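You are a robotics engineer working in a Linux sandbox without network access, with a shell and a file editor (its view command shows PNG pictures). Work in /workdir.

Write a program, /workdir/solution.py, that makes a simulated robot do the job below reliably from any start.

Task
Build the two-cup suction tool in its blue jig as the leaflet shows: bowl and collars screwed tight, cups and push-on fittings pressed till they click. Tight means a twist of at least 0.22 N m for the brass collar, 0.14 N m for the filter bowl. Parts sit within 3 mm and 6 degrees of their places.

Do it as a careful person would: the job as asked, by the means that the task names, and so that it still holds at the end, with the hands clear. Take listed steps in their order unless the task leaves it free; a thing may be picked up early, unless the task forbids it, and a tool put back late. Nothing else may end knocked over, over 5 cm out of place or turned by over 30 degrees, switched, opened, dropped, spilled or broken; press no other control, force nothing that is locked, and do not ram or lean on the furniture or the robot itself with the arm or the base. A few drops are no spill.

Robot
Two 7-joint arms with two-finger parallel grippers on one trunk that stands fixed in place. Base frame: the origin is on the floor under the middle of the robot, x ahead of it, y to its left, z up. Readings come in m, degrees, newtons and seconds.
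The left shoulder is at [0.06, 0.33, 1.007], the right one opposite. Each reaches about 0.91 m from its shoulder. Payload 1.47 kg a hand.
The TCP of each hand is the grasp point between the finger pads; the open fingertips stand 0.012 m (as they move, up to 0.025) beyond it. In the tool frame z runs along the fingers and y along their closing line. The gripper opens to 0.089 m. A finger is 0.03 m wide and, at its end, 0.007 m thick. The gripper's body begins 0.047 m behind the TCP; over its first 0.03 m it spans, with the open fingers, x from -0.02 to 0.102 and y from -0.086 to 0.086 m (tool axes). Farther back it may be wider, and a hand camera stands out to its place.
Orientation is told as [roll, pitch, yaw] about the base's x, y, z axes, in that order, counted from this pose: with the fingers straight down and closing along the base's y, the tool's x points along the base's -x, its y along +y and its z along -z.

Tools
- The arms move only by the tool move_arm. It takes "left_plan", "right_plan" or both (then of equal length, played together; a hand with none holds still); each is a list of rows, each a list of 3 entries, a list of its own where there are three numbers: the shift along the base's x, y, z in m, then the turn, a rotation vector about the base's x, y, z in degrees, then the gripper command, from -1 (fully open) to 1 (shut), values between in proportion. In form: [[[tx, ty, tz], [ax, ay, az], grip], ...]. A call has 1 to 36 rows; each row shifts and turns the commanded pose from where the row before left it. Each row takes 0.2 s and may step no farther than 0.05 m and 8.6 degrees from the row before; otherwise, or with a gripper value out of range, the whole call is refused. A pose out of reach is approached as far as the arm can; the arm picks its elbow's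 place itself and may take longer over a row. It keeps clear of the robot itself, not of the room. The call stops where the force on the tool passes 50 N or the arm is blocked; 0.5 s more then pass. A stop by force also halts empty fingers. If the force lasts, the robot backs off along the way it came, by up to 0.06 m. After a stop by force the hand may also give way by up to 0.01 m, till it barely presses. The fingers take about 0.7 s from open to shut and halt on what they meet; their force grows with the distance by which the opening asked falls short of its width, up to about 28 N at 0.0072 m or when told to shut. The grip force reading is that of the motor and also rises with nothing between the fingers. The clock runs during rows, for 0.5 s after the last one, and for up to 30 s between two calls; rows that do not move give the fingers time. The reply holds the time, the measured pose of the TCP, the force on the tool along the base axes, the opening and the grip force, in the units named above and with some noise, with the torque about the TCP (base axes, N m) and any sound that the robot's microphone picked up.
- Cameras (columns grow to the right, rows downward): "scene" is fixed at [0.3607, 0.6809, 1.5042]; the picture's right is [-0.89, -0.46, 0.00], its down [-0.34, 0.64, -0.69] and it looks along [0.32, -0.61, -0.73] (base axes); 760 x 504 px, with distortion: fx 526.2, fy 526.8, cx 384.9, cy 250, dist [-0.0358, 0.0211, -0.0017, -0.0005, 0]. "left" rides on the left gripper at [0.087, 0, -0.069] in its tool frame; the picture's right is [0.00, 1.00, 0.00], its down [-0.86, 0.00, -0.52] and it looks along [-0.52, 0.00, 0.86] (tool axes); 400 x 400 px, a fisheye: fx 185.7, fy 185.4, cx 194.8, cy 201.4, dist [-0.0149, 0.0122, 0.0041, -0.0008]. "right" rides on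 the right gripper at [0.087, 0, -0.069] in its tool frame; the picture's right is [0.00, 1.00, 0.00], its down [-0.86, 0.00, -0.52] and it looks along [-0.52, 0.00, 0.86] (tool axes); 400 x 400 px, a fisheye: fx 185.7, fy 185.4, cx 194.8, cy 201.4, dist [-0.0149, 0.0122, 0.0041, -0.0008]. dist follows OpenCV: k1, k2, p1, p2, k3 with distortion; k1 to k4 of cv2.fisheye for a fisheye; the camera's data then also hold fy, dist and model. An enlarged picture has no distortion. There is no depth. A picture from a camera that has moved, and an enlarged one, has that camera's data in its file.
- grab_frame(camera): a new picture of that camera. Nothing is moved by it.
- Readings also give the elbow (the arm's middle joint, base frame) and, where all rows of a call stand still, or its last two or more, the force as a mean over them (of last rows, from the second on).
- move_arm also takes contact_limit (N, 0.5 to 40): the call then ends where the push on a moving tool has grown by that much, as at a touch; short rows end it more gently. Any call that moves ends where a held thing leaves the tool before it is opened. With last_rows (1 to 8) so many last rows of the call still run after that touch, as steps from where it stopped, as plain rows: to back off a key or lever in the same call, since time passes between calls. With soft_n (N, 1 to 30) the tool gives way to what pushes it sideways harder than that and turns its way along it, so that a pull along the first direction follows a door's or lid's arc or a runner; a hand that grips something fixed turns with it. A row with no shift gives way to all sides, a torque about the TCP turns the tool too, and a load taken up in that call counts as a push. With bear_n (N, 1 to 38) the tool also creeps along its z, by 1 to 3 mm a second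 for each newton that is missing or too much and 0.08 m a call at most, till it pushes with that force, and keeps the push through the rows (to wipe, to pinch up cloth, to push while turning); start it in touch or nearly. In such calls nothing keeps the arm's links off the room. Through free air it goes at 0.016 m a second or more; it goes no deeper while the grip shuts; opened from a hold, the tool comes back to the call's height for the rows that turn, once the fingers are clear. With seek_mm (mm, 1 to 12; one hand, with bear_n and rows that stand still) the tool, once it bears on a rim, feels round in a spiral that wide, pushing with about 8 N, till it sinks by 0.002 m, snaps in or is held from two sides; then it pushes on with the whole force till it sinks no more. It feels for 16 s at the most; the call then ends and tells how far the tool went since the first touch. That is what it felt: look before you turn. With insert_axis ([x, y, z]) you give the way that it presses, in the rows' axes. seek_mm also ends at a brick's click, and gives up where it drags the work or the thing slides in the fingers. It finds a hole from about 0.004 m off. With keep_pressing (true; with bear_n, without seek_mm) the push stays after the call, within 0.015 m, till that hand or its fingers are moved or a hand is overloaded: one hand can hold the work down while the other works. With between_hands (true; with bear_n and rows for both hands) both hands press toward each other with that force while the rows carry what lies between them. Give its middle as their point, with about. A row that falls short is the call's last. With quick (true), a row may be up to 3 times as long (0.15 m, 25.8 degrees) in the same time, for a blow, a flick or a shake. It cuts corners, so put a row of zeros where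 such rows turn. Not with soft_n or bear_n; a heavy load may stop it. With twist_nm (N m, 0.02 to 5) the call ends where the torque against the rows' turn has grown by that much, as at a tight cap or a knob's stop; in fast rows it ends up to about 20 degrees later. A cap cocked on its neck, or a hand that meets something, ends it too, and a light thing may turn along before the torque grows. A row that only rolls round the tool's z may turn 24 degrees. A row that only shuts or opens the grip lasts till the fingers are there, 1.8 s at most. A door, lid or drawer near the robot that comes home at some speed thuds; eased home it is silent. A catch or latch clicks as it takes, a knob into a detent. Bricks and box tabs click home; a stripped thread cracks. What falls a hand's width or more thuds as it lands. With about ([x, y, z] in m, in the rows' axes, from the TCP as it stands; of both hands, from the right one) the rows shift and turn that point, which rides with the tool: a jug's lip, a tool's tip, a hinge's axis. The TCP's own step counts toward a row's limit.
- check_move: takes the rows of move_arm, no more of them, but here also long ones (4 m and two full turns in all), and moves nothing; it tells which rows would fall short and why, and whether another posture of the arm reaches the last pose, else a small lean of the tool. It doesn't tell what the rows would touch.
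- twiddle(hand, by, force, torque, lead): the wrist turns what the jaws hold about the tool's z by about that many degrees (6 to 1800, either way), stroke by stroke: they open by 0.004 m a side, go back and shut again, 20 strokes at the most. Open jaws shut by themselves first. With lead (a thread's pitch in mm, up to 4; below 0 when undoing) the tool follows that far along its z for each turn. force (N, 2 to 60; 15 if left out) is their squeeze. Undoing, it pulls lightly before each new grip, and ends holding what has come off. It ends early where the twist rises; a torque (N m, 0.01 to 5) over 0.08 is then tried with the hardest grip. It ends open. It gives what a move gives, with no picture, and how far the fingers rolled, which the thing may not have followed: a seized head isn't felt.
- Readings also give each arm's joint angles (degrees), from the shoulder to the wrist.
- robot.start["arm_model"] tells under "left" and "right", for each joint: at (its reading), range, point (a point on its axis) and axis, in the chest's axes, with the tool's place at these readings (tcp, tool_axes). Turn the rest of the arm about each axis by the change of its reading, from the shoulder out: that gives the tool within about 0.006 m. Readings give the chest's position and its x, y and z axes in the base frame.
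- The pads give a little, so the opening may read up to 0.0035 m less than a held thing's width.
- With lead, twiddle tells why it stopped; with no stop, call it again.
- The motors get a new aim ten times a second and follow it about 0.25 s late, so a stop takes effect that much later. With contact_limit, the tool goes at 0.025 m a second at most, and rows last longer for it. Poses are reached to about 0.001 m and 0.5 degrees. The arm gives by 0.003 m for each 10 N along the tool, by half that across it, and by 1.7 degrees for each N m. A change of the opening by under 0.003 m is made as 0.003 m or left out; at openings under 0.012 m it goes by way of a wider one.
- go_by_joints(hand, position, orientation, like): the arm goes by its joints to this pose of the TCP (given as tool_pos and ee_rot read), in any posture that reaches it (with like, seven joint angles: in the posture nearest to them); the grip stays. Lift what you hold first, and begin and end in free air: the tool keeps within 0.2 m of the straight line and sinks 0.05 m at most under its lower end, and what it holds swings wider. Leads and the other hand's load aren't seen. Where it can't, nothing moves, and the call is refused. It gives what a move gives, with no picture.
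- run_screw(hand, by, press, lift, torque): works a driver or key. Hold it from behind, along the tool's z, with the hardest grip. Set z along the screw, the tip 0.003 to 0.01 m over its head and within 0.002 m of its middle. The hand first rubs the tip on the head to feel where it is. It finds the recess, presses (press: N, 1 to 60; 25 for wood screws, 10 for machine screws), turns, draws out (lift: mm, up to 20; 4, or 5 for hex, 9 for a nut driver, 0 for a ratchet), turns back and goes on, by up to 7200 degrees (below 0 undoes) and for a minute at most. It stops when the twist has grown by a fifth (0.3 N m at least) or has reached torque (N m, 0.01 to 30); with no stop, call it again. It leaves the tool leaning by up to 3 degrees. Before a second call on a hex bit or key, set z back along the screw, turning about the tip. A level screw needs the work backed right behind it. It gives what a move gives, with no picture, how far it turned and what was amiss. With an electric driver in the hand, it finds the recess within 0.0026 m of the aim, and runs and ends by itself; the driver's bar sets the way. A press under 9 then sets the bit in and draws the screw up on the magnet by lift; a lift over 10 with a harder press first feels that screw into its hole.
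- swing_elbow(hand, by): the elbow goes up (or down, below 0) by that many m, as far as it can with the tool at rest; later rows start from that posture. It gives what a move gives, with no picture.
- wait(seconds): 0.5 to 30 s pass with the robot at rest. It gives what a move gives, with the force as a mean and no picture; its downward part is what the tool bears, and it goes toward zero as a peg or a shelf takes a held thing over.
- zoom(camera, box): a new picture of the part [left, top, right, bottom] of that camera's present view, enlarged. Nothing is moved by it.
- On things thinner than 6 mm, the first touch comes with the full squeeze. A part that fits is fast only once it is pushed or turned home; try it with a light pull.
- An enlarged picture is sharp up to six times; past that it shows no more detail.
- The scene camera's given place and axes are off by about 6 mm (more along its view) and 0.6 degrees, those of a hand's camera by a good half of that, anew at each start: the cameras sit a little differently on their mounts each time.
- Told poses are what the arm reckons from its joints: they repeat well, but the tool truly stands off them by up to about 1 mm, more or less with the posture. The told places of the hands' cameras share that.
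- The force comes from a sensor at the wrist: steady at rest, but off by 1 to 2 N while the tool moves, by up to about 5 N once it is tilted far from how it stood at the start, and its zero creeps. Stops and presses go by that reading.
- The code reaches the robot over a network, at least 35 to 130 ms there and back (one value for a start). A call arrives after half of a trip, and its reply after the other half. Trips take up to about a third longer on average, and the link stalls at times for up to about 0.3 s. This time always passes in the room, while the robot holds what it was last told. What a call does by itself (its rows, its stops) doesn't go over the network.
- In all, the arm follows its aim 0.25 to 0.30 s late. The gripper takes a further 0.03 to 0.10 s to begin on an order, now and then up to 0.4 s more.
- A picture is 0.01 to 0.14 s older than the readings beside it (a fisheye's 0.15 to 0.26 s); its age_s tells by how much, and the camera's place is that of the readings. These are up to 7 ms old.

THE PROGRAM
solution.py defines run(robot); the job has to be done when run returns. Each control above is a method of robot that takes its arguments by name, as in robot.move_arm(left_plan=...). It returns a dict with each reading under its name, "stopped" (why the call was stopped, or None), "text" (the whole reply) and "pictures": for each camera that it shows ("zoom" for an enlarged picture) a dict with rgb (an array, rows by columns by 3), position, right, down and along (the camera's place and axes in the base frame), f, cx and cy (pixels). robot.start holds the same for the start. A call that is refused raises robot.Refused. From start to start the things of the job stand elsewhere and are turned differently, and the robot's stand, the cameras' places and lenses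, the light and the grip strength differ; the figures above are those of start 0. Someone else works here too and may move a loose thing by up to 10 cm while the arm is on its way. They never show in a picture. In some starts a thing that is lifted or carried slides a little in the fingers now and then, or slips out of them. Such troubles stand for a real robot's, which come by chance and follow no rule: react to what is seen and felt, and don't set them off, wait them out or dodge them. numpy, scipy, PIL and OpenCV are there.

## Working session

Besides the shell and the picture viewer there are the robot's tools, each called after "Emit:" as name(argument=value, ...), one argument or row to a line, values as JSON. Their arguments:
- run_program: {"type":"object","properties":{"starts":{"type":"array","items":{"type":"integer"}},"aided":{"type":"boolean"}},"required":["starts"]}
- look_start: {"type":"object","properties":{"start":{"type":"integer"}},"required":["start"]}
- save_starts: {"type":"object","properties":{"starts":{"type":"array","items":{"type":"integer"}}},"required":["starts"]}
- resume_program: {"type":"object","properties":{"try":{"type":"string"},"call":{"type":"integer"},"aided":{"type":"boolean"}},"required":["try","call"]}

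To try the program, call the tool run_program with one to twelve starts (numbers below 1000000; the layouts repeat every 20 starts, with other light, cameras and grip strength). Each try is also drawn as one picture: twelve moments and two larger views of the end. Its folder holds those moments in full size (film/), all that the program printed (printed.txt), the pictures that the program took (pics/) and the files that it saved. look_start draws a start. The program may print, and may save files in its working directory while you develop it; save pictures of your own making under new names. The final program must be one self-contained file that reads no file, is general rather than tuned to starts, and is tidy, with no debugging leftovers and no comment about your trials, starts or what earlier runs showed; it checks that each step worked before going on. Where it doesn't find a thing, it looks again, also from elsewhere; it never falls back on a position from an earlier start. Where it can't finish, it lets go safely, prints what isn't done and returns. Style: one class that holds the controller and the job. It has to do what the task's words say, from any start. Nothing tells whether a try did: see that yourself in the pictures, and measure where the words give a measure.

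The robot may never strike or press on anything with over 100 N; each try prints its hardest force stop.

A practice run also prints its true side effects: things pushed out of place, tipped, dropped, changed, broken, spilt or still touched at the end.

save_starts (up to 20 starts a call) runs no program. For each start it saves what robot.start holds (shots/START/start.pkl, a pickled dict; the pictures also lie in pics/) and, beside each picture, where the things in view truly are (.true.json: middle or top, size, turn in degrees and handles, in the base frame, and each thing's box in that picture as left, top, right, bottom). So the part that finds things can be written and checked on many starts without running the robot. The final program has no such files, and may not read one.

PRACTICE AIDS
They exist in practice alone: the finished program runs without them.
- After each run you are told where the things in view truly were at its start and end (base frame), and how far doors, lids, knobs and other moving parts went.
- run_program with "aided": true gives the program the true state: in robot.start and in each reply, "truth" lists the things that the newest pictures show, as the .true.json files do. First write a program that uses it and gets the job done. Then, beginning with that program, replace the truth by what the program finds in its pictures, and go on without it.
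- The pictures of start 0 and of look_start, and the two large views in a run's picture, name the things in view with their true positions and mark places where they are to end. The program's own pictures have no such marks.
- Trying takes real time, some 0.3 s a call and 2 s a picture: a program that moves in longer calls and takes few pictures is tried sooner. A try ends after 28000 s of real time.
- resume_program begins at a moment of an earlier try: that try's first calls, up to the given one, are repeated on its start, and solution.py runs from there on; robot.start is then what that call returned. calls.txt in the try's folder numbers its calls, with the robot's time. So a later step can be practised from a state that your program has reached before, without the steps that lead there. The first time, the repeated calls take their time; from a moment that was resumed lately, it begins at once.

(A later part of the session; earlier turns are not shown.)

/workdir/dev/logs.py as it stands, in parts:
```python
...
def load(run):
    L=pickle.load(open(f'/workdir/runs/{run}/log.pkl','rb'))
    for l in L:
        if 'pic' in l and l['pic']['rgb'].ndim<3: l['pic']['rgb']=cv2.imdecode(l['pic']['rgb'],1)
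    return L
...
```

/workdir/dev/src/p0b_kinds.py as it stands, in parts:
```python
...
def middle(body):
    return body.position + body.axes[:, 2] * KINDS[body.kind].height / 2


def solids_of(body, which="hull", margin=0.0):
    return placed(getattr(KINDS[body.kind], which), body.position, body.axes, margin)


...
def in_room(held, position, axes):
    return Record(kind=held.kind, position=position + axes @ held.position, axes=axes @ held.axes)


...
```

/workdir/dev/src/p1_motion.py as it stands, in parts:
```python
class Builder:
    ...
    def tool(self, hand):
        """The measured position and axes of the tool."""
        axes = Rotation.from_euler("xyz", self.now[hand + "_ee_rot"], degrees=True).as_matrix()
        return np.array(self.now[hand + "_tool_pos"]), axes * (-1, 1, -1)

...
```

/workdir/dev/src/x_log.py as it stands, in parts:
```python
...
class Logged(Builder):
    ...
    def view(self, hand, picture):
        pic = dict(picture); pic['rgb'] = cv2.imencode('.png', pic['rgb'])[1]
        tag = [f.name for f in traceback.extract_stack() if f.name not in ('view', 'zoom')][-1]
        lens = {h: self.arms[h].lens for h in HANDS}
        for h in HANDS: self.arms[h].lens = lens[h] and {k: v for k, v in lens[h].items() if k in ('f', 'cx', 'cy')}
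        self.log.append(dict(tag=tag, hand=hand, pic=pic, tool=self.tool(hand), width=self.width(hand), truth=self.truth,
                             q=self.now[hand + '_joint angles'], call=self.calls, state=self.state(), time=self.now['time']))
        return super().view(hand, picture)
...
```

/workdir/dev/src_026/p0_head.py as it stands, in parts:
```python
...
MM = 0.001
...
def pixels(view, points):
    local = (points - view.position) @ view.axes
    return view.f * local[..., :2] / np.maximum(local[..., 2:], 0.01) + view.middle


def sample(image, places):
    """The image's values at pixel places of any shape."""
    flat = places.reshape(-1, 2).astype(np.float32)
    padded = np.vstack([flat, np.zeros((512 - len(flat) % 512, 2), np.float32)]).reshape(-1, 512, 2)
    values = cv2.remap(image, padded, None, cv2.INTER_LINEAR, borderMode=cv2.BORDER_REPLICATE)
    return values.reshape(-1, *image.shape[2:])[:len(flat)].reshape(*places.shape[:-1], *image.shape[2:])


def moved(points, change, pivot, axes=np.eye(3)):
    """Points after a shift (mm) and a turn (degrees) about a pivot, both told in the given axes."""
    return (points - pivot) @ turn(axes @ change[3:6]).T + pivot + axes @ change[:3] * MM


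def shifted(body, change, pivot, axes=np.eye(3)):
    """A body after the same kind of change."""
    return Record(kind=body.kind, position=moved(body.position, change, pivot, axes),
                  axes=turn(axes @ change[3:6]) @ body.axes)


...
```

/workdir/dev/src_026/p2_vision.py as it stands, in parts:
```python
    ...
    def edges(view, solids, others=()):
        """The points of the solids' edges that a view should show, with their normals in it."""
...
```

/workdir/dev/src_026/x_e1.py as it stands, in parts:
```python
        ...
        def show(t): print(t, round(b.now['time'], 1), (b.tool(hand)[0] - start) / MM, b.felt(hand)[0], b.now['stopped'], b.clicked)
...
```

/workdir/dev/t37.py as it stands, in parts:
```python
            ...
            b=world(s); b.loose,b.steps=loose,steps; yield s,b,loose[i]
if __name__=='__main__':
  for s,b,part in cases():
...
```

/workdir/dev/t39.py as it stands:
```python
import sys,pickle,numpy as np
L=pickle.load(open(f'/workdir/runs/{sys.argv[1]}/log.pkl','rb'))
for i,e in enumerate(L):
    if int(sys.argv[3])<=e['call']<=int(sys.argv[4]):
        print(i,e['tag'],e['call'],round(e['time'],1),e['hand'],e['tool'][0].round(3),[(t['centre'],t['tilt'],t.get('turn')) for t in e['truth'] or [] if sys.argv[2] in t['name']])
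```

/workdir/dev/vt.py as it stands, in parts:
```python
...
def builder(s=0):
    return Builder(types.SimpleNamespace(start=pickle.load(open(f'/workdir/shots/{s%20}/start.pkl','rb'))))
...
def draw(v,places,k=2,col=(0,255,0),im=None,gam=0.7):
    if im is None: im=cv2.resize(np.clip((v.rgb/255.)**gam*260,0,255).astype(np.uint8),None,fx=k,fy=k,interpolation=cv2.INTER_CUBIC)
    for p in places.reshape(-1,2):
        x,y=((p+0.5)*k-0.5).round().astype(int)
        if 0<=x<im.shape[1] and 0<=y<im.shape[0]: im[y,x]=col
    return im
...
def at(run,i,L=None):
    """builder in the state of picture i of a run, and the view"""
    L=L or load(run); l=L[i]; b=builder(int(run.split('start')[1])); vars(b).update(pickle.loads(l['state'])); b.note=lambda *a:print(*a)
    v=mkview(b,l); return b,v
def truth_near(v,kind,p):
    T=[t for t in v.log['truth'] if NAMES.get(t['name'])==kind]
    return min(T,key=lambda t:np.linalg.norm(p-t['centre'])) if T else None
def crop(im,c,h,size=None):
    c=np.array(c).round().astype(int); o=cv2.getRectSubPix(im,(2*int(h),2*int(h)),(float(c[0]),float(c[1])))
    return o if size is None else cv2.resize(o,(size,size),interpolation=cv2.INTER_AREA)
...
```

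```bash
cd /workdir/dev; grep -hE " load " ../runs/028_start*/notes.txt ../runs/026_start*/notes.txt | awk '{k=$4; s=$NF; n[k]++; a[k]=a[k] " " s} END{for(k in n){print k, a[k]}}' | python3 -c "
import sys,numpy as np
for l in sys.stdin:
    k,*v=l.split(); v=np.sort(np.array(v,float)); print(k,len(v),v[:6],np.median(v))"; grep -h -B1 SLID ../runs/02[0-8]_start*/notes.txt | cut -c1-120; cat vt.py; cat t19.py
```

```text
ejector 47 [0.514 0.587 0.604 0.611 0.689 0.703] 0.83
bush 36 [0.303 0.323 0.348 0.373 0.379 0.385] 0.4665
sensor 48 [0.518 0.545 0.578 0.664 0.669 0.723] 0.887
cup 30 [0.279 0.297 0.313 0.321 0.321 0.323] 0.3575
spring 35 [0.349 0.364 0.398 0.398 0.413 0.415] 0.492
bowl 53 [0.28  0.323 0.328 0.36  0.475 0.565] 0.831
filter 26 [0.4   0.641 0.671 0.707 0.714 0.718] 0.8115
silencer 45 [0.28  0.342 0.413 0.421 0.432 0.445] 0.68
collar 31 [0.789 0.823 0.836 0.852 0.858 0.859] 0.896
sleeve 34 [0.24  0.56  0.57  0.573 0.578 0.593] 0.6715
958 1515 load cup [ 3.714 -0.627  0.066  0.     0.062  0.   ] 0.067
958 1515 SLID 1 [-123.8  113.8  211.2] 0
--
94 154 load filter [-2.773  0.898  0.105  0.    -0.453  0.   ] 0.641
94 154 SLID 28 [-2.4  0.7 -0. ] -179
--
96 145 load filter [ 1.151  0.072 -0.048  0.     0.252  0.   ] 0.4
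96 145 SLID 28 [-0.2 -0.3  0.5] 178
--
113 174 load filter [ 0.304  0.196 -0.302  0.     0.034  0.   ] 0.752
113 174 SLID 30 [-0.1 -0.7  0.1] 180
--
590 763 load ejector [ 0.205 -0.04  -0.003  0.     0.576  0.   ] 0.514
590 763 SLID 51 [-2.1  0.4  3.3] 0
--
129 198 load bowl [-0.275  0.029  0.02   0.     0.003  0.   ] 0.323
129 198 SLID 32 [6.7 0.8 1.9] 0
--
107 164 load bowl [ 0.781  0.036  0.039  0.    -0.174  0.   ] 0.28
107 164 SLID 29 [12.2 -0.5  0.1] 0
--
599 921 load sleeve [-0.002  1.116  0.011  0.    -0.019  0.   ] 0.24
599 921 SLID 71 [16.   0.7  5.9] 0
--
221 380 load sensor [ 2.02  -1.066  0.099  0.     0.215  0.   ] 0.578
221 380 SLID 41 [-0.3  0.6  3.7] 3
--
122 194 load bowl [-2.172 -0.088  0.2    0.    -0.405  0.   ] 0.475
122 194 SLID 31 [-4.   0.7  7.3] 12
--
423 688 load silencer [1.087 1.151 0.104 0.    0.341 0.   ] 0.413
423 688 SLID 57 [0.3 0.4 2.9] 1
import pickle,numpy as np,time,types,sys,json
from logs import *
np.set_printoptions(precision=2,suppress=True,linewidth=170)
exec(''.join(open('/workdir/dev/src/'+n).read() for n in ('p0_head.py','p0b_kinds.py','p1_motion.py','p2_vision.py','p3_look.py','p4_find.py','p5_parts.py','p6_plan.py','p7_act.py','p8_job.py')))
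def builder(s=0):
    return Builder(types.SimpleNamespace(start=pickle.load(open(f'/workdir/shots/{s%20}/start.pkl','rb'))))
def mkview(b,l):
    b.tool=lambda h:l['tool']; b.width=lambda h:l['width']
    v=b.view(l['hand'],l['pic']); v.rgb=l['pic']['rgb']; v.log=l; return v
def draw(v,places,k=2,col=(0,255,0),im=None,gam=0.7):
    if im is None: im=cv2.resize(np.clip((v.rgb/255.)**gam*260,0,255).astype(np.uint8),None,fx=k,fy=k,interpolation=cv2.INTER_CUBIC)
    for p in places.reshape(-1,2):
        x,y=((p+0.5)*k-0.5).round().astype(int)
        if 0<=x<im.shape[1] and 0<=y<im.shape[0]: im[y,x]=col
    return im
def rect(v,o,u,w,ur,wr,k,grid=10):
    U,V=np.meshgrid(np.arange(ur[0]*k,ur[1]*k)/k,np.arange(wr[0]*k,wr[1]*k)/k)
    P=o+U[...,None]*np.array(u)/1000+V[...,None]*np.array(w)/1000
    im=cv2.remap(v.rgb,pixels(v,P).astype(np.float32),None,cv2.INTER_CUBIC); im=np.clip((im/255.)**0.7*270,0,255).astype(np.uint8); ov=im.copy()
    for a in range(int(np.ceil(ur[0]/grid))*grid,int(ur[1]),grid):
        x=int((a-ur[0])*k); cv2.line(ov,(x,0),(x,im.shape[0]),(0,255,0),1)
        for o_ in (im,ov): cv2.putText(o_,str(a),(x+1,10),0,0.35,(255,255,0),1)
    for a in range(int(np.ceil(wr[0]/grid))*grid,int(wr[1]),grid):
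        y=int((a-wr[0])*k); cv2.line(ov,(0,y),(im.shape[1],y),(0,255,0),1)
        for o_ in (im,ov): cv2.putText(o_,str(a),(1,y-1),0,0.35,(255,255,0),1)
    return cv2.addWeighted(im,0.8,ov,0.2,0)
RUNS={0:'016',1:'016',2:'015',3:'016',4:'016',6:'016',8:'016',9:'016',12:'016',15:'016',17:'016'}
def survey(s): return load(f'{RUNS[s]}_start{s}')
def barpos(L):
    p=np.array([t for l in L for t in l['truth'] if t['name']=='tool bar'][0]['centre']); p[2]=0.806; return p
def dimedges(b,v,make,d0,pos,axes,others=()):
    """edge samples with their derivative by the dims"""
    base=placed(make(d0),pos,axes); out=[]
    var=[placed(make(d0+0.01*e),pos,axes) for e in np.eye(len(d0))]
    P=[];N=[];D=[]
    for i,s in enumerate(base):
        e=b.edges(v,[s],[*(base if s.paint!='inner' else []),*others])
        if not len(e.points): continue
        loc=(e.points-s.centre)@s.axes/np.maximum(s.half,1e-9)
        P.append(e.points);N.append(e.normals); D.append(np.stack([(w[i].centre+(loc*w[i].half)@w[i].axes.T-e.points)/0.01 for w in var],-1))
    return Record(view=v,points=np.vstack(P),normals=np.vstack(N),D=np.vstack(D))

NAMES={'guide bush':'bush','stem spring':'spring','stem sleeve':'sleeve','filter element':'filter','brass collar':'collar','bellows cup':'cup','filter bowl':'bowl','vacuum sensor':'sensor','vacuum ejector':'ejector','bronze silencer':'silencer'}
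def truebody(t):
    k=NAMES[t['name']]; c=np.array(t['centre'])
    if t['tilt']>45: ax=turn([0,0,t['yaw']+90])@turn([90,0,0])
    else: ax=turn([0,0,t['yaw']])
    return Record(kind=k,position=c-ax[:,2]*KINDS[k].height/2,axes=ax)
def ready(s):
    """builder with calibrated eyes, and the log"""
    L=survey(s); b=builder(s); c=pickle.load(open('/workdir/dev/cal.pkl','rb'))[s]
    for h in HANDS: b.arms[h].eye=c[h][0]; b.jig=b.arms[h].jig=c[h][1]
    return b,L
def at(run,i,L=None):
    """builder in the state of picture i of a run, and the view"""
    L=L or load(run); l=L[i]; b=builder(int(run.split('start')[1])); vars(b).update(pickle.loads(l['state'])); b.note=lambda *a:print(*a)
    v=mkview(b,l); return b,v
def truth_near(v,kind,p):
    T=[t for t in v.log['truth'] if NAMES.get(t['name'])==kind]
    return min(T,key=lambda t:np.linalg.norm(p-t['centre'])) if T else None
def crop(im,c,h,size=None):
    c=np.array(c).round().astype(int); o=cv2.getRectSubPix(im,(2*int(h),2*int(h)),(float(c[0]),float(c[1])))
    return o if size is None else cv2.resize(o,(size,size),interpolation=cv2.INTER_AREA)
def world(s):
    w=pickle.load(open('/workdir/dev/world.pkl','rb'))[s]; b=builder(s); b.jig,b.leaflet,b.table.front=w['jig'],w['leaflet'],w['front']
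    b.table.sides=b.jig.position[1]+np.array([-0.71,0.71]); b.loose=[truebody(t) for t in w['parts']]; b.note=lambda *a:None; return b
from vt import *
import glob,collections
R=collections.defaultdict(list); rng=np.random.default_rng(0)
slides=np.array([(x,0,z,0,p,0) for x,z in grid(8,1,2) for p in (-12,-6,0,6,12)])
for run in sorted(r.split('/')[-1] for pat in sys.argv[1:] for r in glob.glob(f'/workdir/runs/{pat}')):
    try: L=load(run)
    except Exception: continue
    for i,l in enumerate(L):
        if l['tag'] not in('sight','put_down') : continue
        b,v=at(run,i,L); h=l['hand']
        if b.arms[h].load is None: continue
        p0=in_room(b.arms[h].load,*v.tool); axes=v.tool[1]; row=[]
        for d in ((0,0,0,0,0,0),(0,0,4,0,0,0),(4,0,0,0,0,0),(0,0,0,0,9,0),(-3,0,3,0,-6,0)):
            body=shifted(p0,-np.array(d,float),middle(p0),axes); pivot=middle(body)
            edge=b.edges(v,solids_of(body,'look'))
            where=lambda e,c: pixels(v,moved(e.points,c,pivot,axes))
            sc=b.contrast(edge,np.array([where(edge,c) for c in slides])).mean(1)
            near=np.abs(slides).max(1)<=1; best=slides[sc.argmax()]
            row+= [sc[near].max(), sc.max()-sc[near].max(), np.linalg.norm((best-d)[[0,2]]), abs(best-d)[4]]
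        R[p0.kind].append(row)
for k,r in R.items():
    r=np.array(r); print(k,len(r)); print('   mean',r.mean(0)); print('   max ',r.max(0)); print('   min ',r.min(0))
```

```bash
cd /workdir/dev; grep -H SLID ../runs/02[0-8]_start*/notes.txt | cut -c9-90; cat > t40.py <<'E'
from vt import *
ims=[]
def one(run,i,L=None):
    b,v=at(run,i,L); h=v.hand
    p=in_room(b.arms[h].load,*v.tool); e=b.edges(v,solids_of(p,'look'))
    im=draw(v,pixels(v,e.points),2); c=pixels(v,middle(p))*2; s=v.f/np.linalg.norm(middle(p)-v.position)*0.04*2
    o=crop(im,c,s,380); cv2.putText(o,f'{run} {i}',(4,14),0,0.5,(255,255,0),1); return o
if __name__=='__main__':
    for a in sys.argv[1:]:
        r,i=a.split(':')
        if i.isdigit(): ims.append(one(r,int(i)))
        else:
            L=load(r)
            for j,l in enumerate(L):
                if l['tag'] in('sight','put_down'):
                    ld=pickle.loads(l['state'])['arms'][l['hand']].load
                    if ld is not None and ld.kind==i: ims.append(one(r,j,L)); break
    show(ims,4)
E
```

```text
024_start5/notes.txt:958 1515 SLID 1 [-123.8  113.8  211.2] 0
026_start0/notes.txt:94 154 SLID 28 [-2.4  0.7 -0. ] -179
026_start12/notes.txt:96 145 SLID 28 [-0.2 -0.3  0.5] 178
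026_start12/notes.txt:113 174 SLID 30 [-0.1 -0.7  0.1] 180
026_start12/notes.txt:590 763 SLID 51 [-2.1  0.4  3.3] 0
026_start8/notes.txt:129 198 SLID 32 [6.7 0.8 1.9] 0
028_start13/notes.txt:107 164 SLID 29 [12.2 -0.5  0.1] 0
028_start15/notes.txt:599 921 SLID 71 [16.   0.7  5.9] 0
028_start17/notes.txt:221 380 SLID 41 [-0.3  0.6  3.7] 3
028_start18/notes.txt:122 194 SLID 31 [-4.   0.7  7.3] 12
028_start2/notes.txt:423 688 SLID 57 [0.3 0.4 2.9] 1
```

```bash
cd /workdir/dev; OMP_NUM_THREADS=1 python3 t40.py 026_start8:32 028_start13:29 028_start15:71 028_start18:31 028_start2:57 028_start5:bush 028_start5:spring 028_start5:cup 028_start5:silencer 028_start5:sleeve 028_start6:bush 028_start6:cup
```

```text
(no output)
```

View /workdir/dev/m.png

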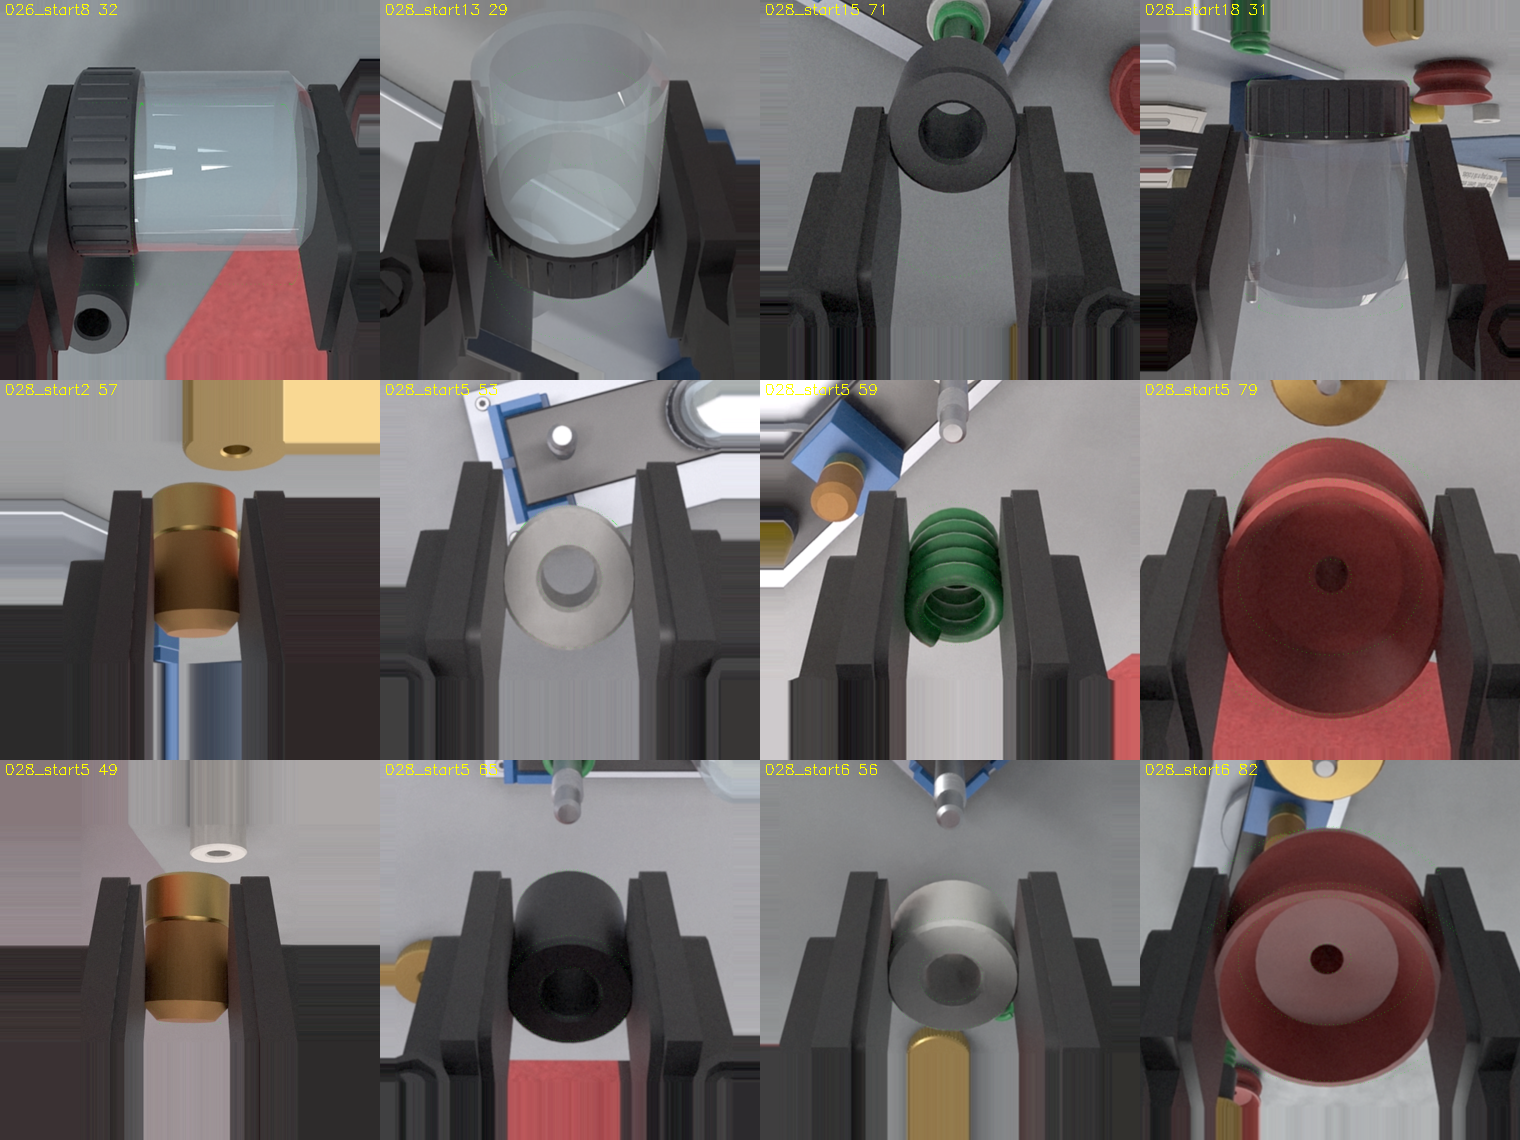

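```bash
cd /workdir/dev; cat > t41.py <<'E'
from vt import *
import glob,collections,os
if not os.path.exists('held.pkl'):
    out=[]
    for run in sorted(r.split('/')[-1] for pat in ('026_*','028_*') for r in glob.glob(f'/workdir/runs/{pat}')):
        L=load(run)
        for i,l in enumerate(L):
            if l['tag'] not in('sight','put_down') : continue
            b,v=at(run,i,L); h=l['hand']
            if b.arms[h].load is None: continue
            p=in_room(b.arms[h].load,*v.tool); t=truth_near(v,p.kind,middle(p))
            if t is None: continue
            e=(t['centre']-middle(p))/MM@v.tool[1]
            del v.log; v.image=v.image.astype(np.float16)
            out.append((run,i,v,p,e))
    pickle.dump(out,open('held.pkl','wb'))
E
OMP_NUM_THREADS=1 python3 t41.py; ls -la held.pkl
cat > t42.py <<'E'
from vt import *
import collections
H=pickle.load(open('held.pkl','rb')); b=builder(0); rng=np.random.default_rng(1)
PX=float(sys.argv[1]); PEN=float(sys.argv[2]); SOFT=float(sys.argv[3])
SL=np.array([(x,0,z,0,p,0) for x in np.arange(-18,18.1,1) for z in np.arange(-6,18.1,1.5) for p in (-14,-7,0,7,14)])
def reduced(view,factor):
    v=copy(view); size=np.round(np.array(view.image.shape[1::-1])*factor).astype(int); factor=size[0]/view.image.shape[1]
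    v.image=cv2.resize(view.image.astype(np.float32),None,fx=factor,fy=factor,interpolation=cv2.INTER_AREA); v.f=view.f*factor; v.middle=(view.middle+0.5)*factor-0.5; return v
def contrast(edge, places):
    image, normals = edge.view.image, 1.5 * edge.normals
    across = np.linalg.norm(sample(image, places + normals) - sample(image, places - normals), axis=-1)
    normals = normals[:, ::-1] * (1, -1)
    along = np.linalg.norm(sample(image, places + normals) - sample(image, places - normals), axis=-1)
    excess = np.maximum(across - along, 0)
    return excess / (excess + SOFT)
def slide(v,body):
    axes,pivot=v.tool[1],middle(body)
    v=reduced(v,min(PX*np.linalg.norm(pivot-v.position)/MM/v.f,1))
    pad=60; v.image=np.pad(v.image,((pad,pad),(pad,pad),(0,0)),mode='edge'); v.middle=v.middle+pad
    edge=b.edges(v,solids_of(body,'look'))
    sc=np.zeros(len(SL))
    for p in np.unique(SL[:,4]):
        k=SL[:,4]==p; pts=moved(edge.points,np.array([0,0,0,0,p,0.]),pivot,axes)
        sc[k]=contrast(edge,pixels(v,pts+(SL[k,:3]*MM@axes.T)[:,None])).mean(1)
    size=np.linalg.norm(SL*(1,1,1,0,0.3,0),axis=1)
    near=size<2.1
    sc2=sc*(1-PEN*size); best=sc2.argmax()
    return SL[best], sc[best], sc[near].max()
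R=collections.defaultdict(list); t0=time.time()
for run,i,v,p,e in H[::int(sys.argv[4])]:
    ch,s,n=slide(v,p)
    if np.linalg.norm(e)>2.5: print('REAL',run,i,p.kind,e,ch,round(s,2),round(n,2)); continue
    a=rng.uniform(-0.3,np.pi+0.3); d=rng.uniform(5,16)*np.array([np.cos(a),0,np.sin(a)])
    ch2,s2,n2=slide(v,shifted(p,np.append(-d,(0,0,0)),middle(p),v.tool[1]))
    R[p.kind].append([np.linalg.norm(ch[:3]),abs(ch[4]),s/n,np.linalg.norm(ch2[:3]-d-e*(1,0,1)),s2/n2,np.linalg.norm(ch2[:3])])
print(time.time()-t0)
for k,r in R.items():
    r=np.array(r); print(k,len(r),'normal: shift>3',(r[:,0]>3).sum(),'pitch',(r[:,1]>0).sum(),'ratio',np.sort(r[:,2])[-3:],'| slid: err>3',(r[:,3]>3).sum(),'err>6',(r[:,3]>6).sum(),'missed',(r[:,5]<=3).sum(),'ratio',np.sort(r[:,4])[:4])
E
OMP_NUM_THREADS=1 python3 t42.py 2.5 0.01 0.2 1 & OMP_NUM_THREADS=1 python3 t42.py 2.5 0.01 0.06 1 > o2.txt; wait; cat o2.txt
```

```text
-rw-r--r-- 1 agent agent 551453371 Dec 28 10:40 held.pkl
REAL 026_start12 51 ejector [-2.09  0.36  3.31] [-2.  0.  3.  0.  0.  0.] 0.78 0.72
REAL 026_start8 32 bowl [6.68 0.78 1.93] [4. 0. 6. 0. 0. 0.] 0.59 0.43
REAL 028_start13 29 bowl [12.18 -0.5   0.11] [6.  0.  4.5 0.  0.  0. ] 0.41 0.27
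REAL 028_start15 71 sleeve [15.98  0.67  5.94] [16.  0.  6.  0.  0.  0.] 0.57 0.18
REAL 028_start17 41 sensor [-0.31  0.62  3.7 ] [-2.   0.   4.5  0.  -7.   0. ] 0.69 0.55
REAL 028_start18 31 bowl [-4.04  0.68  7.34] [-6.   0.   7.5  0.   7.   0. ] 0.52 0.37
REAL 028_start2 57 silencer [0.31 0.38 2.88] [-3.  0.  6.  0.  7.  0.] 0.64 0.57
32.841392040252686
filter 26 normal: shift>3 5 pitch 3 ratio [1.05 1.07 1.15] | slid: err>3 4 err>6 2 missed 0 ratio [1.39 1.52 1.71 1.8 ]
bowl 48 normal: shift>3 4 pitch 4 ratio [1.27 1.35 1.46] | slid: err>3 5 err>6 1 missed 0 ratio [1.26 1.41 1.43 1.43]
sensor 47 normal: shift>3 4 pitch 8 ratio [1.1  1.13 1.53] | slid: err>3 7 err>6 1 missed 1 ratio [1.2  1.29 1.32 1.38]
ejector 46 normal: shift>3 12 pitch 9 ratio [1.12 1.12 1.56] | slid: err>3 17 err>6 1 missed 0 ratio [1.36 1.62 1.88 1.89]
silencer 44 normal: shift>3 14 pitch 5 ratio [1.16 1.17 1.25] | slid: err>3 21 err>6 7 missed 1 ratio [1.18 1.26 1.34 1.4 ]
bush 36 normal: shift>3 13 pitch 4 ratio [1.22 1.23 1.25] | slid: err>3 20 err>6 0 missed 0 ratio [1.25 1.34 1.41 1.56]
spring 34 normal: shift>3 13 pitch 25 ratio [1.25 1.27 1.36] | slid: err>3 25 err>6 14 missed 0 ratio [1.34 1.47 1.54 1.55]
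sleeve 33 normal: shift>3 0 pitch 0 ratio [1.   1.03 1.04] | slid: err>3 3 err>6 0 missed 0 ratio [1.16 1.16 1.46 1.54]
collar 31 normal: shift>3 0 pitch 0 ratio [1.   1.03 1.03] | slid: err>3 1 err>6 0 missed 0 ratio [1.3  1.43 1.55 1.62]
cup 30 normal: shift>3 14 pitch 6 ratio [1.26 1.27 1.3 ] | slid: err>3 20 err>6 12 missed 0 ratio [1.39 1.49 1.57 1.6 ]
REAL 026_start12 51 ejector [-2.09  0.36  3.31] [-2.  0.  3.  0.  0.  0.] 0.91 0.87
REAL 026_start8 32 bowl [6.68 0.78 1.93] [4. 0. 6. 0. 0. 0.] 0.75 0.57
REAL 028_start13 29 bowl [12.18 -0.5   0.11] [ 5.  0.  6.  0. -7.  0.] 0.58 0.37
REAL 028_start15 71 sleeve [15.98  0.67  5.94] [ 11.    0.    7.5   0.  -14.    0. ] 0.71 0.3
REAL 028_start17 41 sensor [-0.31  0.62  3.7 ] [-2.   0.   4.5  0.  -7.   0. ] 0.77 0.62
REAL 028_start18 31 bowl [-4.04  0.68  7.34] [-1.   0.   4.5  0.  14.   0. ] 0.66 0.47
REAL 028_start2 57 silencer [0.31 0.38 2.88] [-1.  0.  3.  0.  0.  0.] 0.71 0.67
30.5190589427948
filter 26 normal: shift>3 2 pitch 3 ratio [1.03 1.03 1.04] | slid: err>3 6 err>6 1 missed 0 ratio [1.36 1.41 1.49 1.56]
bowl 48 normal: shift>3 4 pitch 4 ratio [1.15 1.29 1.33] | slid: err>3 5 err>6 1 missed 0 ratio [1.28 1.29 1.34 1.34]
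sensor 47 normal: shift>3 4 pitch 6 ratio [1.13 1.16 1.43] | slid: err>3 8 err>6 1 missed 1 ratio [1.19 1.22 1.25 1.36]
ejector 46 normal: shift>3 8 pitch 6 ratio [1.08 1.13 1.31] | slid: err>3 19 err>6 4 missed 0 ratio [1.3  1.42 1.52 1.69]
silencer 44 normal: shift>3 12 pitch 3 ratio [1.17 1.18 1.19] | slid: err>3 24 err>6 7 missed 1 ratio [1.15 1.15 1.27 1.41]
bush 36 normal: shift>3 10 pitch 5 ratio [1.18 1.21 1.22] | slid: err>3 16 err>6 1 missed 1 ratio [1.08 1.32 1.39 1.4 ]
spring 34 normal: shift>3 14 pitch 22 ratio [1.18 1.18 1.19] | slid: err>3 22 err>6 14 missed 1 ratio [1.24 1.32 1.33 1.36]
sleeve 33 normal: shift>3 0 pitch 0 ratio [1.03 1.04 1.05] | slid: err>3 7 err>6 0 missed 0 ratio [1.11 1.2  1.37 1.39]
collar 31 normal: shift>3 0 pitch 0 ratio [1. 1. 1.] | slid: err>3 3 err>6 0 missed 0 ratio [1.23 1.34 1.44 1.46]
cup 30 normal: shift>3 18 pitch 7 ratio [1.17 1.19 1.23] | slid: err>3 23 err>6 12 missed 0 ratio [1.34 1.38 1.38 1.42]
```

```bash
cd /workdir/dev; cat > t42.py <<'E'
from vt import *
import collections
H=pickle.load(open('held.pkl','rb')); b=builder(0); rng=np.random.default_rng(1)
PX=float(sys.argv[1]); PEN=float(sys.argv[2])
SL=np.array([(x,0,z,0,0,0) for x in np.arange(-20,20.1,1) for z in np.arange(-4,20.1,1)])
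def reduced(view,factor):
    v=copy(view); size=np.round(np.array(view.image.shape[1::-1])*factor).astype(int); factor=size[0]/view.image.shape[1]
    v.image=cv2.resize(view.image.astype(np.float32),None,fx=factor,fy=factor,interpolation=cv2.INTER_AREA); v.f=view.f*factor; v.middle=(view.middle+0.5)*factor-0.5; return v
def slide(v,body):
    axes,pivot=v.tool[1],middle(body)
    v=reduced(v,min(PX*np.linalg.norm(pivot-v.position)/MM/v.f,1))
    pad=60; v.image=np.pad(v.image,((pad,pad),(pad,pad),(0,0)),mode='edge'); v.middle=v.middle+pad
    edge=b.edges(v,solids_of(body,'look'))
    sc=b.contrast(edge,pixels(v,edge.points+(SL[:,:3]*MM@axes.T)[:,None])).mean(1)
    size=np.linalg.norm(SL,axis=1)
    near=size<4.1
    sc2=sc*(1-PEN*size); best=sc2.argmax()
    return SL[best], sc[best], sc[near].max()
R=collections.defaultdict(list); t0=time.time(); S=[]
for run,i,v,p,e in H:
    sc=v.f*MM/np.linalg.norm(middle(p)-v.position); S.append(sc)
    ch,s,n=slide(v,p)
    if np.linalg.norm(e)>2.5: print('REAL',run,i,p.kind,e,ch,round(s/n,2),round(sc,1)); continue
    if s/n>1.15: print('FP',run,i,p.kind,e,ch,round(s/n,2),round(sc,1))
    d=np.array([rng.choice([-1,1])*rng.uniform(10,17),0,rng.uniform(0,8)])
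    ch2,s2,n2=slide(v,shifted(p,np.append(-d,(0,0,0)),middle(p),v.tool[1]))
    R[p.kind].append([np.linalg.norm(ch[:3]),abs(ch[4]),s/n,np.linalg.norm(ch2[:3]-d-e*(1,0,1)),s2/n2,np.linalg.norm(ch2[:3])])
print(time.time()-t0,np.percentile(S,[0,10,25,50,75,90]))
for k,r in R.items():
    r=np.array(r); print(k,len(r),'normal ratio',np.sort(r[:,2])[-3:],'| slid: err>3',(r[:,3]>3).sum(),'err>6',(r[:,3]>6).sum(),'ratio',np.sort(r[:,4])[:5])
E
OMP_NUM_THREADS=1 python3 t42.py 3 0.005 & OMP_NUM_THREADS=1 python3 t42.py 5 0.005 > o2.txt; wait; cat o2.txt
```

```text
FP 026_start1 32 bowl [-1.26 -0.05 -0.02] [-11.   0.  12.   0.   0.   0.] 1.25 5.5
FP 026_start1 36 bowl [-1.32  0.19  0.49] [-11.   0.   9.   0.   0.   0.] 1.25 4.3
FP 026_start11 86 spring [ 0.16 -0.9  -0.17] [-6.  0.  7.  0.  0.  0.] 1.16 5.7
REAL 026_start12 51 ejector [-2.09  0.36  3.31] [-3.  0.  4.  0.  0.  0.] 1.01 6.8
FP 026_start6 44 ejector [-0.22  0.46 -0.44] [-9.  0. 10.  0.  0.  0.] 1.3 6.3
REAL 026_start8 32 bowl [6.68 0.78 1.93] [4. 0. 6. 0. 0. 0.] 1.44 5.5
FP 026_start9 36 sensor [-0.14 -0.58 -0.29] [-11.   0.   9.   0.   0.   0.] 1.39 7.3
REAL 028_start13 29 bowl [12.18 -0.5   0.11] [13.  0.  0.  0.  0.  0.] 1.62 5.2
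FP 028_start13 67 spring [-0.2  -0.39  0.17] [-8.  0.  8.  0.  0.  0.] 1.24 5.2
FP 028_start15 61 spring [-1.03  0.17  0.12] [-5.  0.  5.  0.  0.  0.] 1.21 5.6
REAL 028_start15 71 sleeve [15.98  0.67  5.94] [16.  0.  6.  0.  0.  0.] 3.65 5.5
FP 028_start16 65 spring [-1.2  -0.69  0.29] [-6.  0.  4.  0.  0.  0.] 1.16 5.8
FP 028_start16 68 spring [ 0.75 -0.88  0.23] [-6.  0.  8.  0.  0.  0.] 1.17 6.0
REAL 028_start17 41 sensor [-0.31  0.62  3.7 ] [0. 0. 4. 0. 0. 0.] 1.0 6.9
REAL 028_start18 31 bowl [-4.04  0.68  7.34] [-8.  0.  8.  0.  0.  0.] 1.12 5.5
REAL 028_start2 57 silencer [0.31 0.38 2.88] [-2.  0.  4.  0.  0.  0.] 1.01 8.5
FP 028_start2 70 spring [-0.91 -0.1  -1.53] [-11.   0.  11.   0.   0.   0.] 1.2 6.9
16.108848094940186 [3.95 4.43 5.24 5.68 6.23 7.26]
filter 26 normal ratio [1.   1.08 1.1 ] | slid: err>3 5 err>6 3 ratio [1.34 1.9  1.98 1.99 2.11]
bowl 48 normal ratio [1.08 1.25 1.25] | slid: err>3 5 err>6 3 ratio [1.   1.26 1.53 1.56 1.59]
sensor 47 normal ratio [1.   1.05 1.39] | slid: err>3 4 err>6 1 ratio [1.36 1.53 1.7  1.71 1.76]
ejector 46 normal ratio [1.02 1.03 1.3 ] | slid: err>3 14 err>6 0 ratio [1.55 1.61 1.7  1.71 1.76]
silencer 44 normal ratio [1.08 1.09 1.09] | slid: err>3 23 err>6 4 ratio [1.01 1.43 1.46 1.64 1.67]
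bush 36 normal ratio [1.08 1.09 1.13] | slid: err>3 27 err>6 7 ratio [1.5  1.73 1.73 1.95 2.03]
spring 34 normal ratio [1.2  1.21 1.24] | slid: err>3 22 err>6 15 ratio [1.28 1.42 1.48 1.5  1.51]
sleeve 33 normal ratio [1. 1. 1.] | slid: err>3 2 err>6 0 ratio [1.39 1.49 1.73 1.74 1.79]
collar 31 normal ratio [1.   1.   1.03] | slid: err>3 0 err>6 0 ratio [1.49 1.51 1.61 1.73 2.19]
cup 30 normal ratio [1.02 1.03 1.09] | slid: err>3 21 err>6 7 ratio [1.35 1.37 1.39 1.43 1.45]
FP 026_start1 32 bowl [-1.26 -0.05 -0.02] [-11.   0.  12.   0.   0.   0.] 1.15 5.5
FP 026_start1 36 bowl [-1.32  0.19  0.49] [-11.   0.   9.   0.   0.   0.] 1.29 4.3
FP 026_start11 79 bush [-0.78  0.21  0.18] [-5.  0.  4.  0.  0.  0.] 1.15 6.0
REAL 026_start12 51 ejector [-2.09  0.36  3.31] [-3.  0.  4.  0.  0.  0.] 1.01 6.8
FP 026_start12 71 spring [-1.19 -0.73 -0.81] [-6.  0.  4.  0.  0.  0.] 1.27 6.0
FP 026_start15 67 spring [-0.64  0.06  0.19] [-5.  0.  5.  0.  0.  0.] 1.36 5.7
FP 026_start15 70 spring [ 0.39  0.12 -0.7 ] [-6.  0.  6.  0.  0.  0.] 1.18 5.9
FP 026_start3 50 silencer [0.73 0.37 1.06] [-4.  0.  4.  0.  0.  0.] 1.28 8.9
FP 026_start3 63 spring [-0.64 -0.11 -0.21] [-11.   0.  13.   0.   0.   0.] 1.15 5.8
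FP 026_start4 70 spring [-0.88 -0.16  0.15] [-6.  0.  5.  0.  0.  0.] 1.19 6.1
FP 026_start6 44 ejector [-0.22  0.46 -0.44] [-13.   0.  13.   0.   0.   0.] 1.27 6.3
FP 026_start7 54 silencer [1.08 0.83 0.96] [-10.   0.   9.   0.   0.   0.] 1.15 9.5
FP 026_start7 73 spring [ 0.68  1.21 -0.28] [-9.  0. 11.  0.  0.  0.] 1.27 5.6
REAL 026_start8 32 bowl [6.68 0.78 1.93] [4. 0. 6. 0. 0. 0.] 1.71 5.5
FP 026_start9 36 sensor [-0.14 -0.58 -0.29] [-14.   0.  11.   0.   0.   0.] 1.62 7.3
FP 028_start0 60 bush [-0.04  0.16  0.3 ] [-5.  0.  5.  0.  0.  0.] 1.19 5.9
REAL 028_start13 29 bowl [12.18 -0.5   0.11] [13.  0.  0.  0.  0.  0.] 1.8 5.2
FP 028_start13 55 silencer [0.6  0.16 1.78] [-10.   0.  10.   0.   0.   0.] 1.17 8.3
FP 028_start13 67 spring [-0.2  -0.39  0.17] [-6.  0.  7.  0.  0.  0.] 1.29 5.2
FP 028_start15 49 silencer [0.28 0.17 1.28] [-4.  0.  4.  0.  0.  0.] 1.21 8.4
FP 028_start15 61 spring [-1.03  0.17  0.12] [-6.  0.  6.  0.  0.  0.] 1.25 5.6
REAL 028_start15 71 sleeve [15.98  0.67  5.94] [15.  0.  7.  0.  0.  0.] 3.05 5.5
FP 028_start16 68 spring [ 0.75 -0.88  0.23] [-8.  0. 10.  0.  0.  0.] 1.17 6.0
REAL 028_start17 41 sensor [-0.31  0.62  3.7 ] [-3.  0.  6.  0.  0.  0.] 1.12 6.9
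REAL 028_start18 31 bowl [-4.04  0.68  7.34] [-3.  0.  1.  0.  0.  0.] 1.0 5.5
FP 028_start18 62 bush [-0.67 -0.51  0.18] [-7.  0.  6.  0.  0.  0.] 1.15 5.7
FP 028_start19 26 bowl [-0.44  0.31 -0.28] [-5.  0.  4.  0.  0.  0.] 1.19 5.8
FP 028_start2 48 ejector [-0.91 -0.28  0.04] [-4.  0.  4.  0.  0.  0.] 1.27 6.3
REAL 028_start2 57 silencer [0.31 0.38 2.88] [-1.  0.  3.  0.  0.  0.] 1.0 8.5
FP 028_start2 70 spring [-0.91 -0.1  -1.53] [-11.   0.  11.   0.   0.   0.] 1.29 6.9
FP 028_start5 49 silencer [-1.04 -0.51  1.54] [-4.  0.  4.  0.  0.  0.] 1.16 8.7
FP 028_start6 59 bush [-0.71 -0.01 -0.33] [-6.  0.  5.  0.  0.  0.] 1.22 5.5
FP 028_start6 62 spring [-0.45  0.55 -0.38] [-5.  0.  4.  0.  0.  0.] 1.22 5.8
24.887399196624756 [3.95 4.43 5.24 5.68 6.23 7.26]
filter 26 normal ratio [1.   1.02 1.03] | slid: err>3 3 err>6 0 ratio [1.28 2.18 2.26 2.36 2.48]
bowl 48 normal ratio [1.15 1.19 1.29] | slid: err>3 6 err>6 2 ratio [1.03 1.34 1.45 1.48 1.51]
sensor 47 normal ratio [1.   1.02 1.62] | slid: err>3 5 err>6 1 ratio [1.44 1.57 1.63 1.77 1.83]
ejector 46 normal ratio [1.01 1.27 1.27] | slid: err>3 13 err>6 2 ratio [1.51 1.63 1.66 1.68 1.78]
silencer 44 normal ratio [1.17 1.21 1.28] | slid: err>3 26 err>6 7 ratio [1.   1.39 1.45 1.56 1.57]
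bush 36 normal ratio [1.15 1.19 1.22] | slid: err>3 31 err>6 13 ratio [1.7  1.77 1.77 1.83 2.02]
spring 34 normal ratio [1.29 1.29 1.36] | slid: err>3 24 err>6 19 ratio [1.3  1.36 1.41 1.44 1.46]
sleeve 33 normal ratio [1.   1.   1.01] | slid: err>3 4 err>6 0 ratio [1.37 1.69 1.81 1.82 1.83]
collar 31 normal ratio [1.   1.   1.05] | slid: err>3 1 err>6 0 ratio [1.57 1.64 1.81 1.88 2.4 ]
cup 30 normal ratio [1.03 1.05 1.06] | slid: err>3 17 err>6 6 ratio [1.24 1.33 1.35 1.39 1.41]
```

```bash
cd /workdir/dev; sed -i 's/^SL=.*/SL=np.array([(x,0,z,0,0,0) for x in np.arange(-20,20.1,1) for z in np.arange(-4,20.1,1) if z<=4 or x>=-2])/' t42.py; OMP_NUM_THREADS=1 python3 t42.py 3 0.005 & OMP_NUM_THREADS=1 python3 t42.py 4.5 0.005 > o2.txt; wait; cat o2.txt
```

```text
REAL 026_start12 51 ejector [-2.09  0.36  3.31] [-3.  0.  4.  0.  0.  0.] 1.01 6.8
REAL 026_start8 32 bowl [6.68 0.78 1.93] [4. 0. 6. 0. 0. 0.] 1.44 5.5
REAL 028_start13 29 bowl [12.18 -0.5   0.11] [13.  0.  0.  0.  0.  0.] 1.62 5.2
FP 028_start15 61 spring [-1.03  0.17  0.12] [-4.  0.  4.  0.  0.  0.] 1.17 5.6
REAL 028_start15 71 sleeve [15.98  0.67  5.94] [16.  0.  6.  0.  0.  0.] 3.65 5.5
FP 028_start16 65 spring [-1.2  -0.69  0.29] [-6.  0.  4.  0.  0.  0.] 1.16 5.8
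REAL 028_start17 41 sensor [-0.31  0.62  3.7 ] [0. 0. 4. 0. 0. 0.] 1.0 6.9
REAL 028_start18 31 bowl [-4.04  0.68  7.34] [-3.  0.  1.  0.  0.  0.] 1.0 5.5
REAL 028_start2 57 silencer [0.31 0.38 2.88] [-2.  0.  4.  0.  0.  0.] 1.01 8.5
12.928040742874146 [3.95 4.43 5.24 5.68 6.23 7.26]
filter 26 normal ratio [1.   1.04 1.08] | slid: err>3 9 err>6 4 ratio [1.34 1.67 1.87 1.9  1.93]
bowl 48 normal ratio [1.03 1.05 1.05] | slid: err>3 9 err>6 4 ratio [1.   1.07 1.26 1.44 1.46]
sensor 47 normal ratio [1.   1.   1.05] | slid: err>3 5 err>6 2 ratio [1.11 1.11 1.39 1.53 1.59]
ejector 46 normal ratio [1.02 1.02 1.03] | slid: err>3 15 err>6 0 ratio [1.21 1.21 1.31 1.43 1.7 ]
silencer 44 normal ratio [1.06 1.07 1.09] | slid: err>3 24 err>6 7 ratio [1.01 1.05 1.12 1.25 1.46]
bush 36 normal ratio [1.08 1.09 1.13] | slid: err>3 21 err>6 5 ratio [1.17 1.25 1.27 1.41 1.59]
spring 34 normal ratio [1.11 1.16 1.17] | slid: err>3 24 err>6 17 ratio [1.2  1.27 1.28 1.29 1.42]
sleeve 33 normal ratio [1. 1. 1.] | slid: err>3 7 err>6 3 ratio [1.14 1.18 1.28 1.49 1.73]
collar 31 normal ratio [1.   1.   1.03] | slid: err>3 2 err>6 1 ratio [1.   1.4  1.49 1.61 1.99]
cup 30 normal ratio [1.01 1.02 1.02] | slid: err>3 19 err>6 8 ratio [1.   1.03 1.13 1.21 1.24]
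REAL 026_start12 51 ejector [-2.09  0.36  3.31] [-3.  0.  4.  0.  0.  0.] 1.01 6.8
FP 026_start12 71 spring [-1.19 -0.73 -0.81] [-6.  0.  4.  0.  0.  0.] 1.21 6.0
FP 026_start15 67 spring [-0.64  0.06  0.19] [-4.  0.  4.  0.  0.  0.] 1.3 5.7
FP 026_start3 50 silencer [0.73 0.37 1.06] [-4.  0.  4.  0.  0.  0.] 1.17 8.9
REAL 026_start8 32 bowl [6.68 0.78 1.93] [3. 0. 7. 0. 0. 0.] 1.61 5.5
FP 028_start0 60 bush [-0.04  0.16  0.3 ] [-4.  0.  4.  0.  0.  0.] 1.17 5.9
REAL 028_start13 29 bowl [12.18 -0.5   0.11] [13.  0.  0.  0.  0.  0.] 1.78 5.2
FP 028_start15 49 silencer [0.28 0.17 1.28] [-4.  0.  4.  0.  0.  0.] 1.19 8.4
REAL 028_start15 71 sleeve [15.98  0.67  5.94] [15.  0.  7.  0.  0.  0.] 3.07 5.5
REAL 028_start17 41 sensor [-0.31  0.62  3.7 ] [0. 0. 4. 0. 0. 0.] 1.0 6.9
REAL 028_start18 31 bowl [-4.04  0.68  7.34] [-3.  0.  1.  0.  0.  0.] 1.0 5.5
FP 028_start2 48 ejector [-0.91 -0.28  0.04] [-4.  0.  4.  0.  0.  0.] 1.22 6.3
REAL 028_start2 57 silencer [0.31 0.38 2.88] [-2.  0.  4.  0.  0.  0.] 1.02 8.5
FP 028_start5 49 silencer [-1.04 -0.51  1.54] [-4.  0.  4.  0.  0.  0.] 1.17 8.7
FP 028_start6 59 bush [-0.71 -0.01 -0.33] [-5.  0.  4.  0.  0.  0.] 1.19 5.5
FP 028_start6 62 spring [-0.45  0.55 -0.38] [-5.  0.  4.  0.  0.  0.] 1.16 5.8
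17.95728850364685 [3.95 4.43 5.24 5.68 6.23 7.26]
filter 26 normal ratio [1. 1. 1.] | slid: err>3 9 err>6 3 ratio [1.3  1.57 2.01 2.16 2.36]
bowl 48 normal ratio [1.06 1.08 1.13] | slid: err>3 9 err>6 1 ratio [1.03 1.06 1.31 1.32 1.33]
sensor 47 normal ratio [1.   1.   1.01] | slid: err>3 7 err>6 3 ratio [1.07 1.16 1.39 1.53 1.55]
ejector 46 normal ratio [1.01 1.01 1.22] | slid: err>3 16 err>6 1 ratio [1.17 1.31 1.4  1.4  1.7 ]
silencer 44 normal ratio [1.17 1.17 1.19] | slid: err>3 26 err>6 8 ratio [1.   1.15 1.23 1.37 1.5 ]
bush 36 normal ratio [1.12 1.17 1.19] | slid: err>3 23 err>6 7 ratio [1.2  1.21 1.24 1.61 1.64]
spring 34 normal ratio [1.16 1.21 1.3 ] | slid: err>3 24 err>6 18 ratio [1.2  1.24 1.24 1.29 1.33]
sleeve 33 normal ratio [1.   1.   1.02] | slid: err>3 6 err>6 3 ratio [1.04 1.08 1.17 1.67 1.79]
collar 31 normal ratio [1.   1.   1.06] | slid: err>3 2 err>6 0 ratio [1.03 1.33 1.61 1.79 1.93]
cup 30 normal ratio [1.01 1.03 1.05] | slid: err>3 15 err>6 8 ratio [1.   1.05 1.14 1.14 1.2 ]
```

```bash
cd /workdir/dev; grep -E "^(7[0-9]|8[0-9]|9[0-6]) " ../runs/028_start1/notes.txt | cut -c1-220; sed -n 76,90p ../runs/028_start1/calls.txt; python3 t39.py 028_start1 silencer 60 100; cat t36.py t38.py
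```

```text
70 113 advance filter 15
70 113 move left silencer [  0.77    0.197   0.769 225.6    10.   ] [ 0.486 -0.009  0.769 40.    10.   ] 8.069
84 146 load silencer [-1.177  0.643  0.146  0.     0.573  0.   ] 0.503
84 146 inhand 26 [-1.  -0.2  0.6] 1
85 146 STOP stopped in row 2 (left hand): the held thing left the tool; the commanded pose is now the measured one
87 153 TROUBLE the silencer has left the fingers
88 154 advance filter 14
88 154 HUNT silencer [ 0.486 -0.01   0.767]
95 168 HUNTED True [([0.584, 0.012, 0.749], 91)]
95 168 move left filter [  0.65    0.345   0.775 150.      0.   ] [  0.681   0.201   0.85  135.      0.   ] 0.151
76 130.3 s move_arm
77 130.4 s zoom
78 132.2 s move_arm
79 135.3 s move_arm
80 136.6 s move_arm
81 138.3 s move_arm
82 138.6 s check_move
83 146.5 s move_arm
84 146.7 s zoom
85 147.8 s move_arm
86 150.3 s move_arm
87 152.8 s move_arm
88 154.3 s move_arm
89 155.6 s swing_elbow
90 155.8 s check_move
21 look_at 61 98.7 right [ 0.718 -0.015  1.005] [([0.77, 0.197, 0.749], 91, None)]
22 look_at 64 103.9 right [ 0.71  -0.321  1.017] [([0.77, 0.197, 0.749], 91, None)]
23 look_at 67 107.8 right [ 0.481 -0.323  1.016] [([0.77, 0.197, 0.749], 91, None)]
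24 look_at 70 112.6 right [ 0.48  -0.04   1.017] [([0.77, 0.197, 0.749], 91, None)]
25 look_again 77 130.3 left [0.77  0.197 0.839] [([0.77, 0.197, 0.749], 91, None)]
26 put_down 84 146.5 left [ 0.486 -0.009  0.839] [([0.486, -0.009, 0.818], 91, None)]
27 look_at 95 167.8 right [ 0.413 -0.019  1.017] [([0.584, 0.012, 0.749], 91, None)]
from vt import *
def samples(seed,n):
    rng=np.random.default_rng(seed)
    while n:
        s=int(rng.integers(20)); b=world(s); part=b.loose[rng.integers(len(b.loose))]
        for sites in b.steps:
            if sites[0].kind==part.kind: break
            b.loose=[p for p in b.loose if p.kind!=sites[0].kind]
            for x in sites: x.foot=x.seat
        a=rng.uniform(0,360); part.position=part.position+rng.uniform(0.05,0.1)*turn([0,0,a])[0]
        if b.gap(b.cargo(part)[None],b.obstacles([part]),0.01)[0]<0.003 or middle(part)[0]<b.table.front+0.03: continue
        n-=1; yield s,b,part,sites[0]
if __name__=='__main__':
    bad=[];n=0
    for s,b,part,site in samples(int(sys.argv[1]),150):
        n+=1
        if b.grasps(part) or b.grasps(part,thorough=True): continue
        print(s,part.kind,(middle(part)-b.jig.position)[:2],round(b.jig.position[0],2),flush=True); bad.append((s,b.loose,b.steps,[p is part for p in b.loose].index(True)))
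    print(len(bad),n); pickle.dump(bad,open(f'hard{sys.argv[1]}.pkl','wb'))
from t37 import *
for s,b,part in cases():
    site=[x for ss in b.steps for x in ss if x.kind==part.kind][0]; t=time.time(); m=b.dragging(part,site)
    print(s,part.kind,m and (m.hand,m.pose,m.way,m.cost),round(time.time()-t))
```

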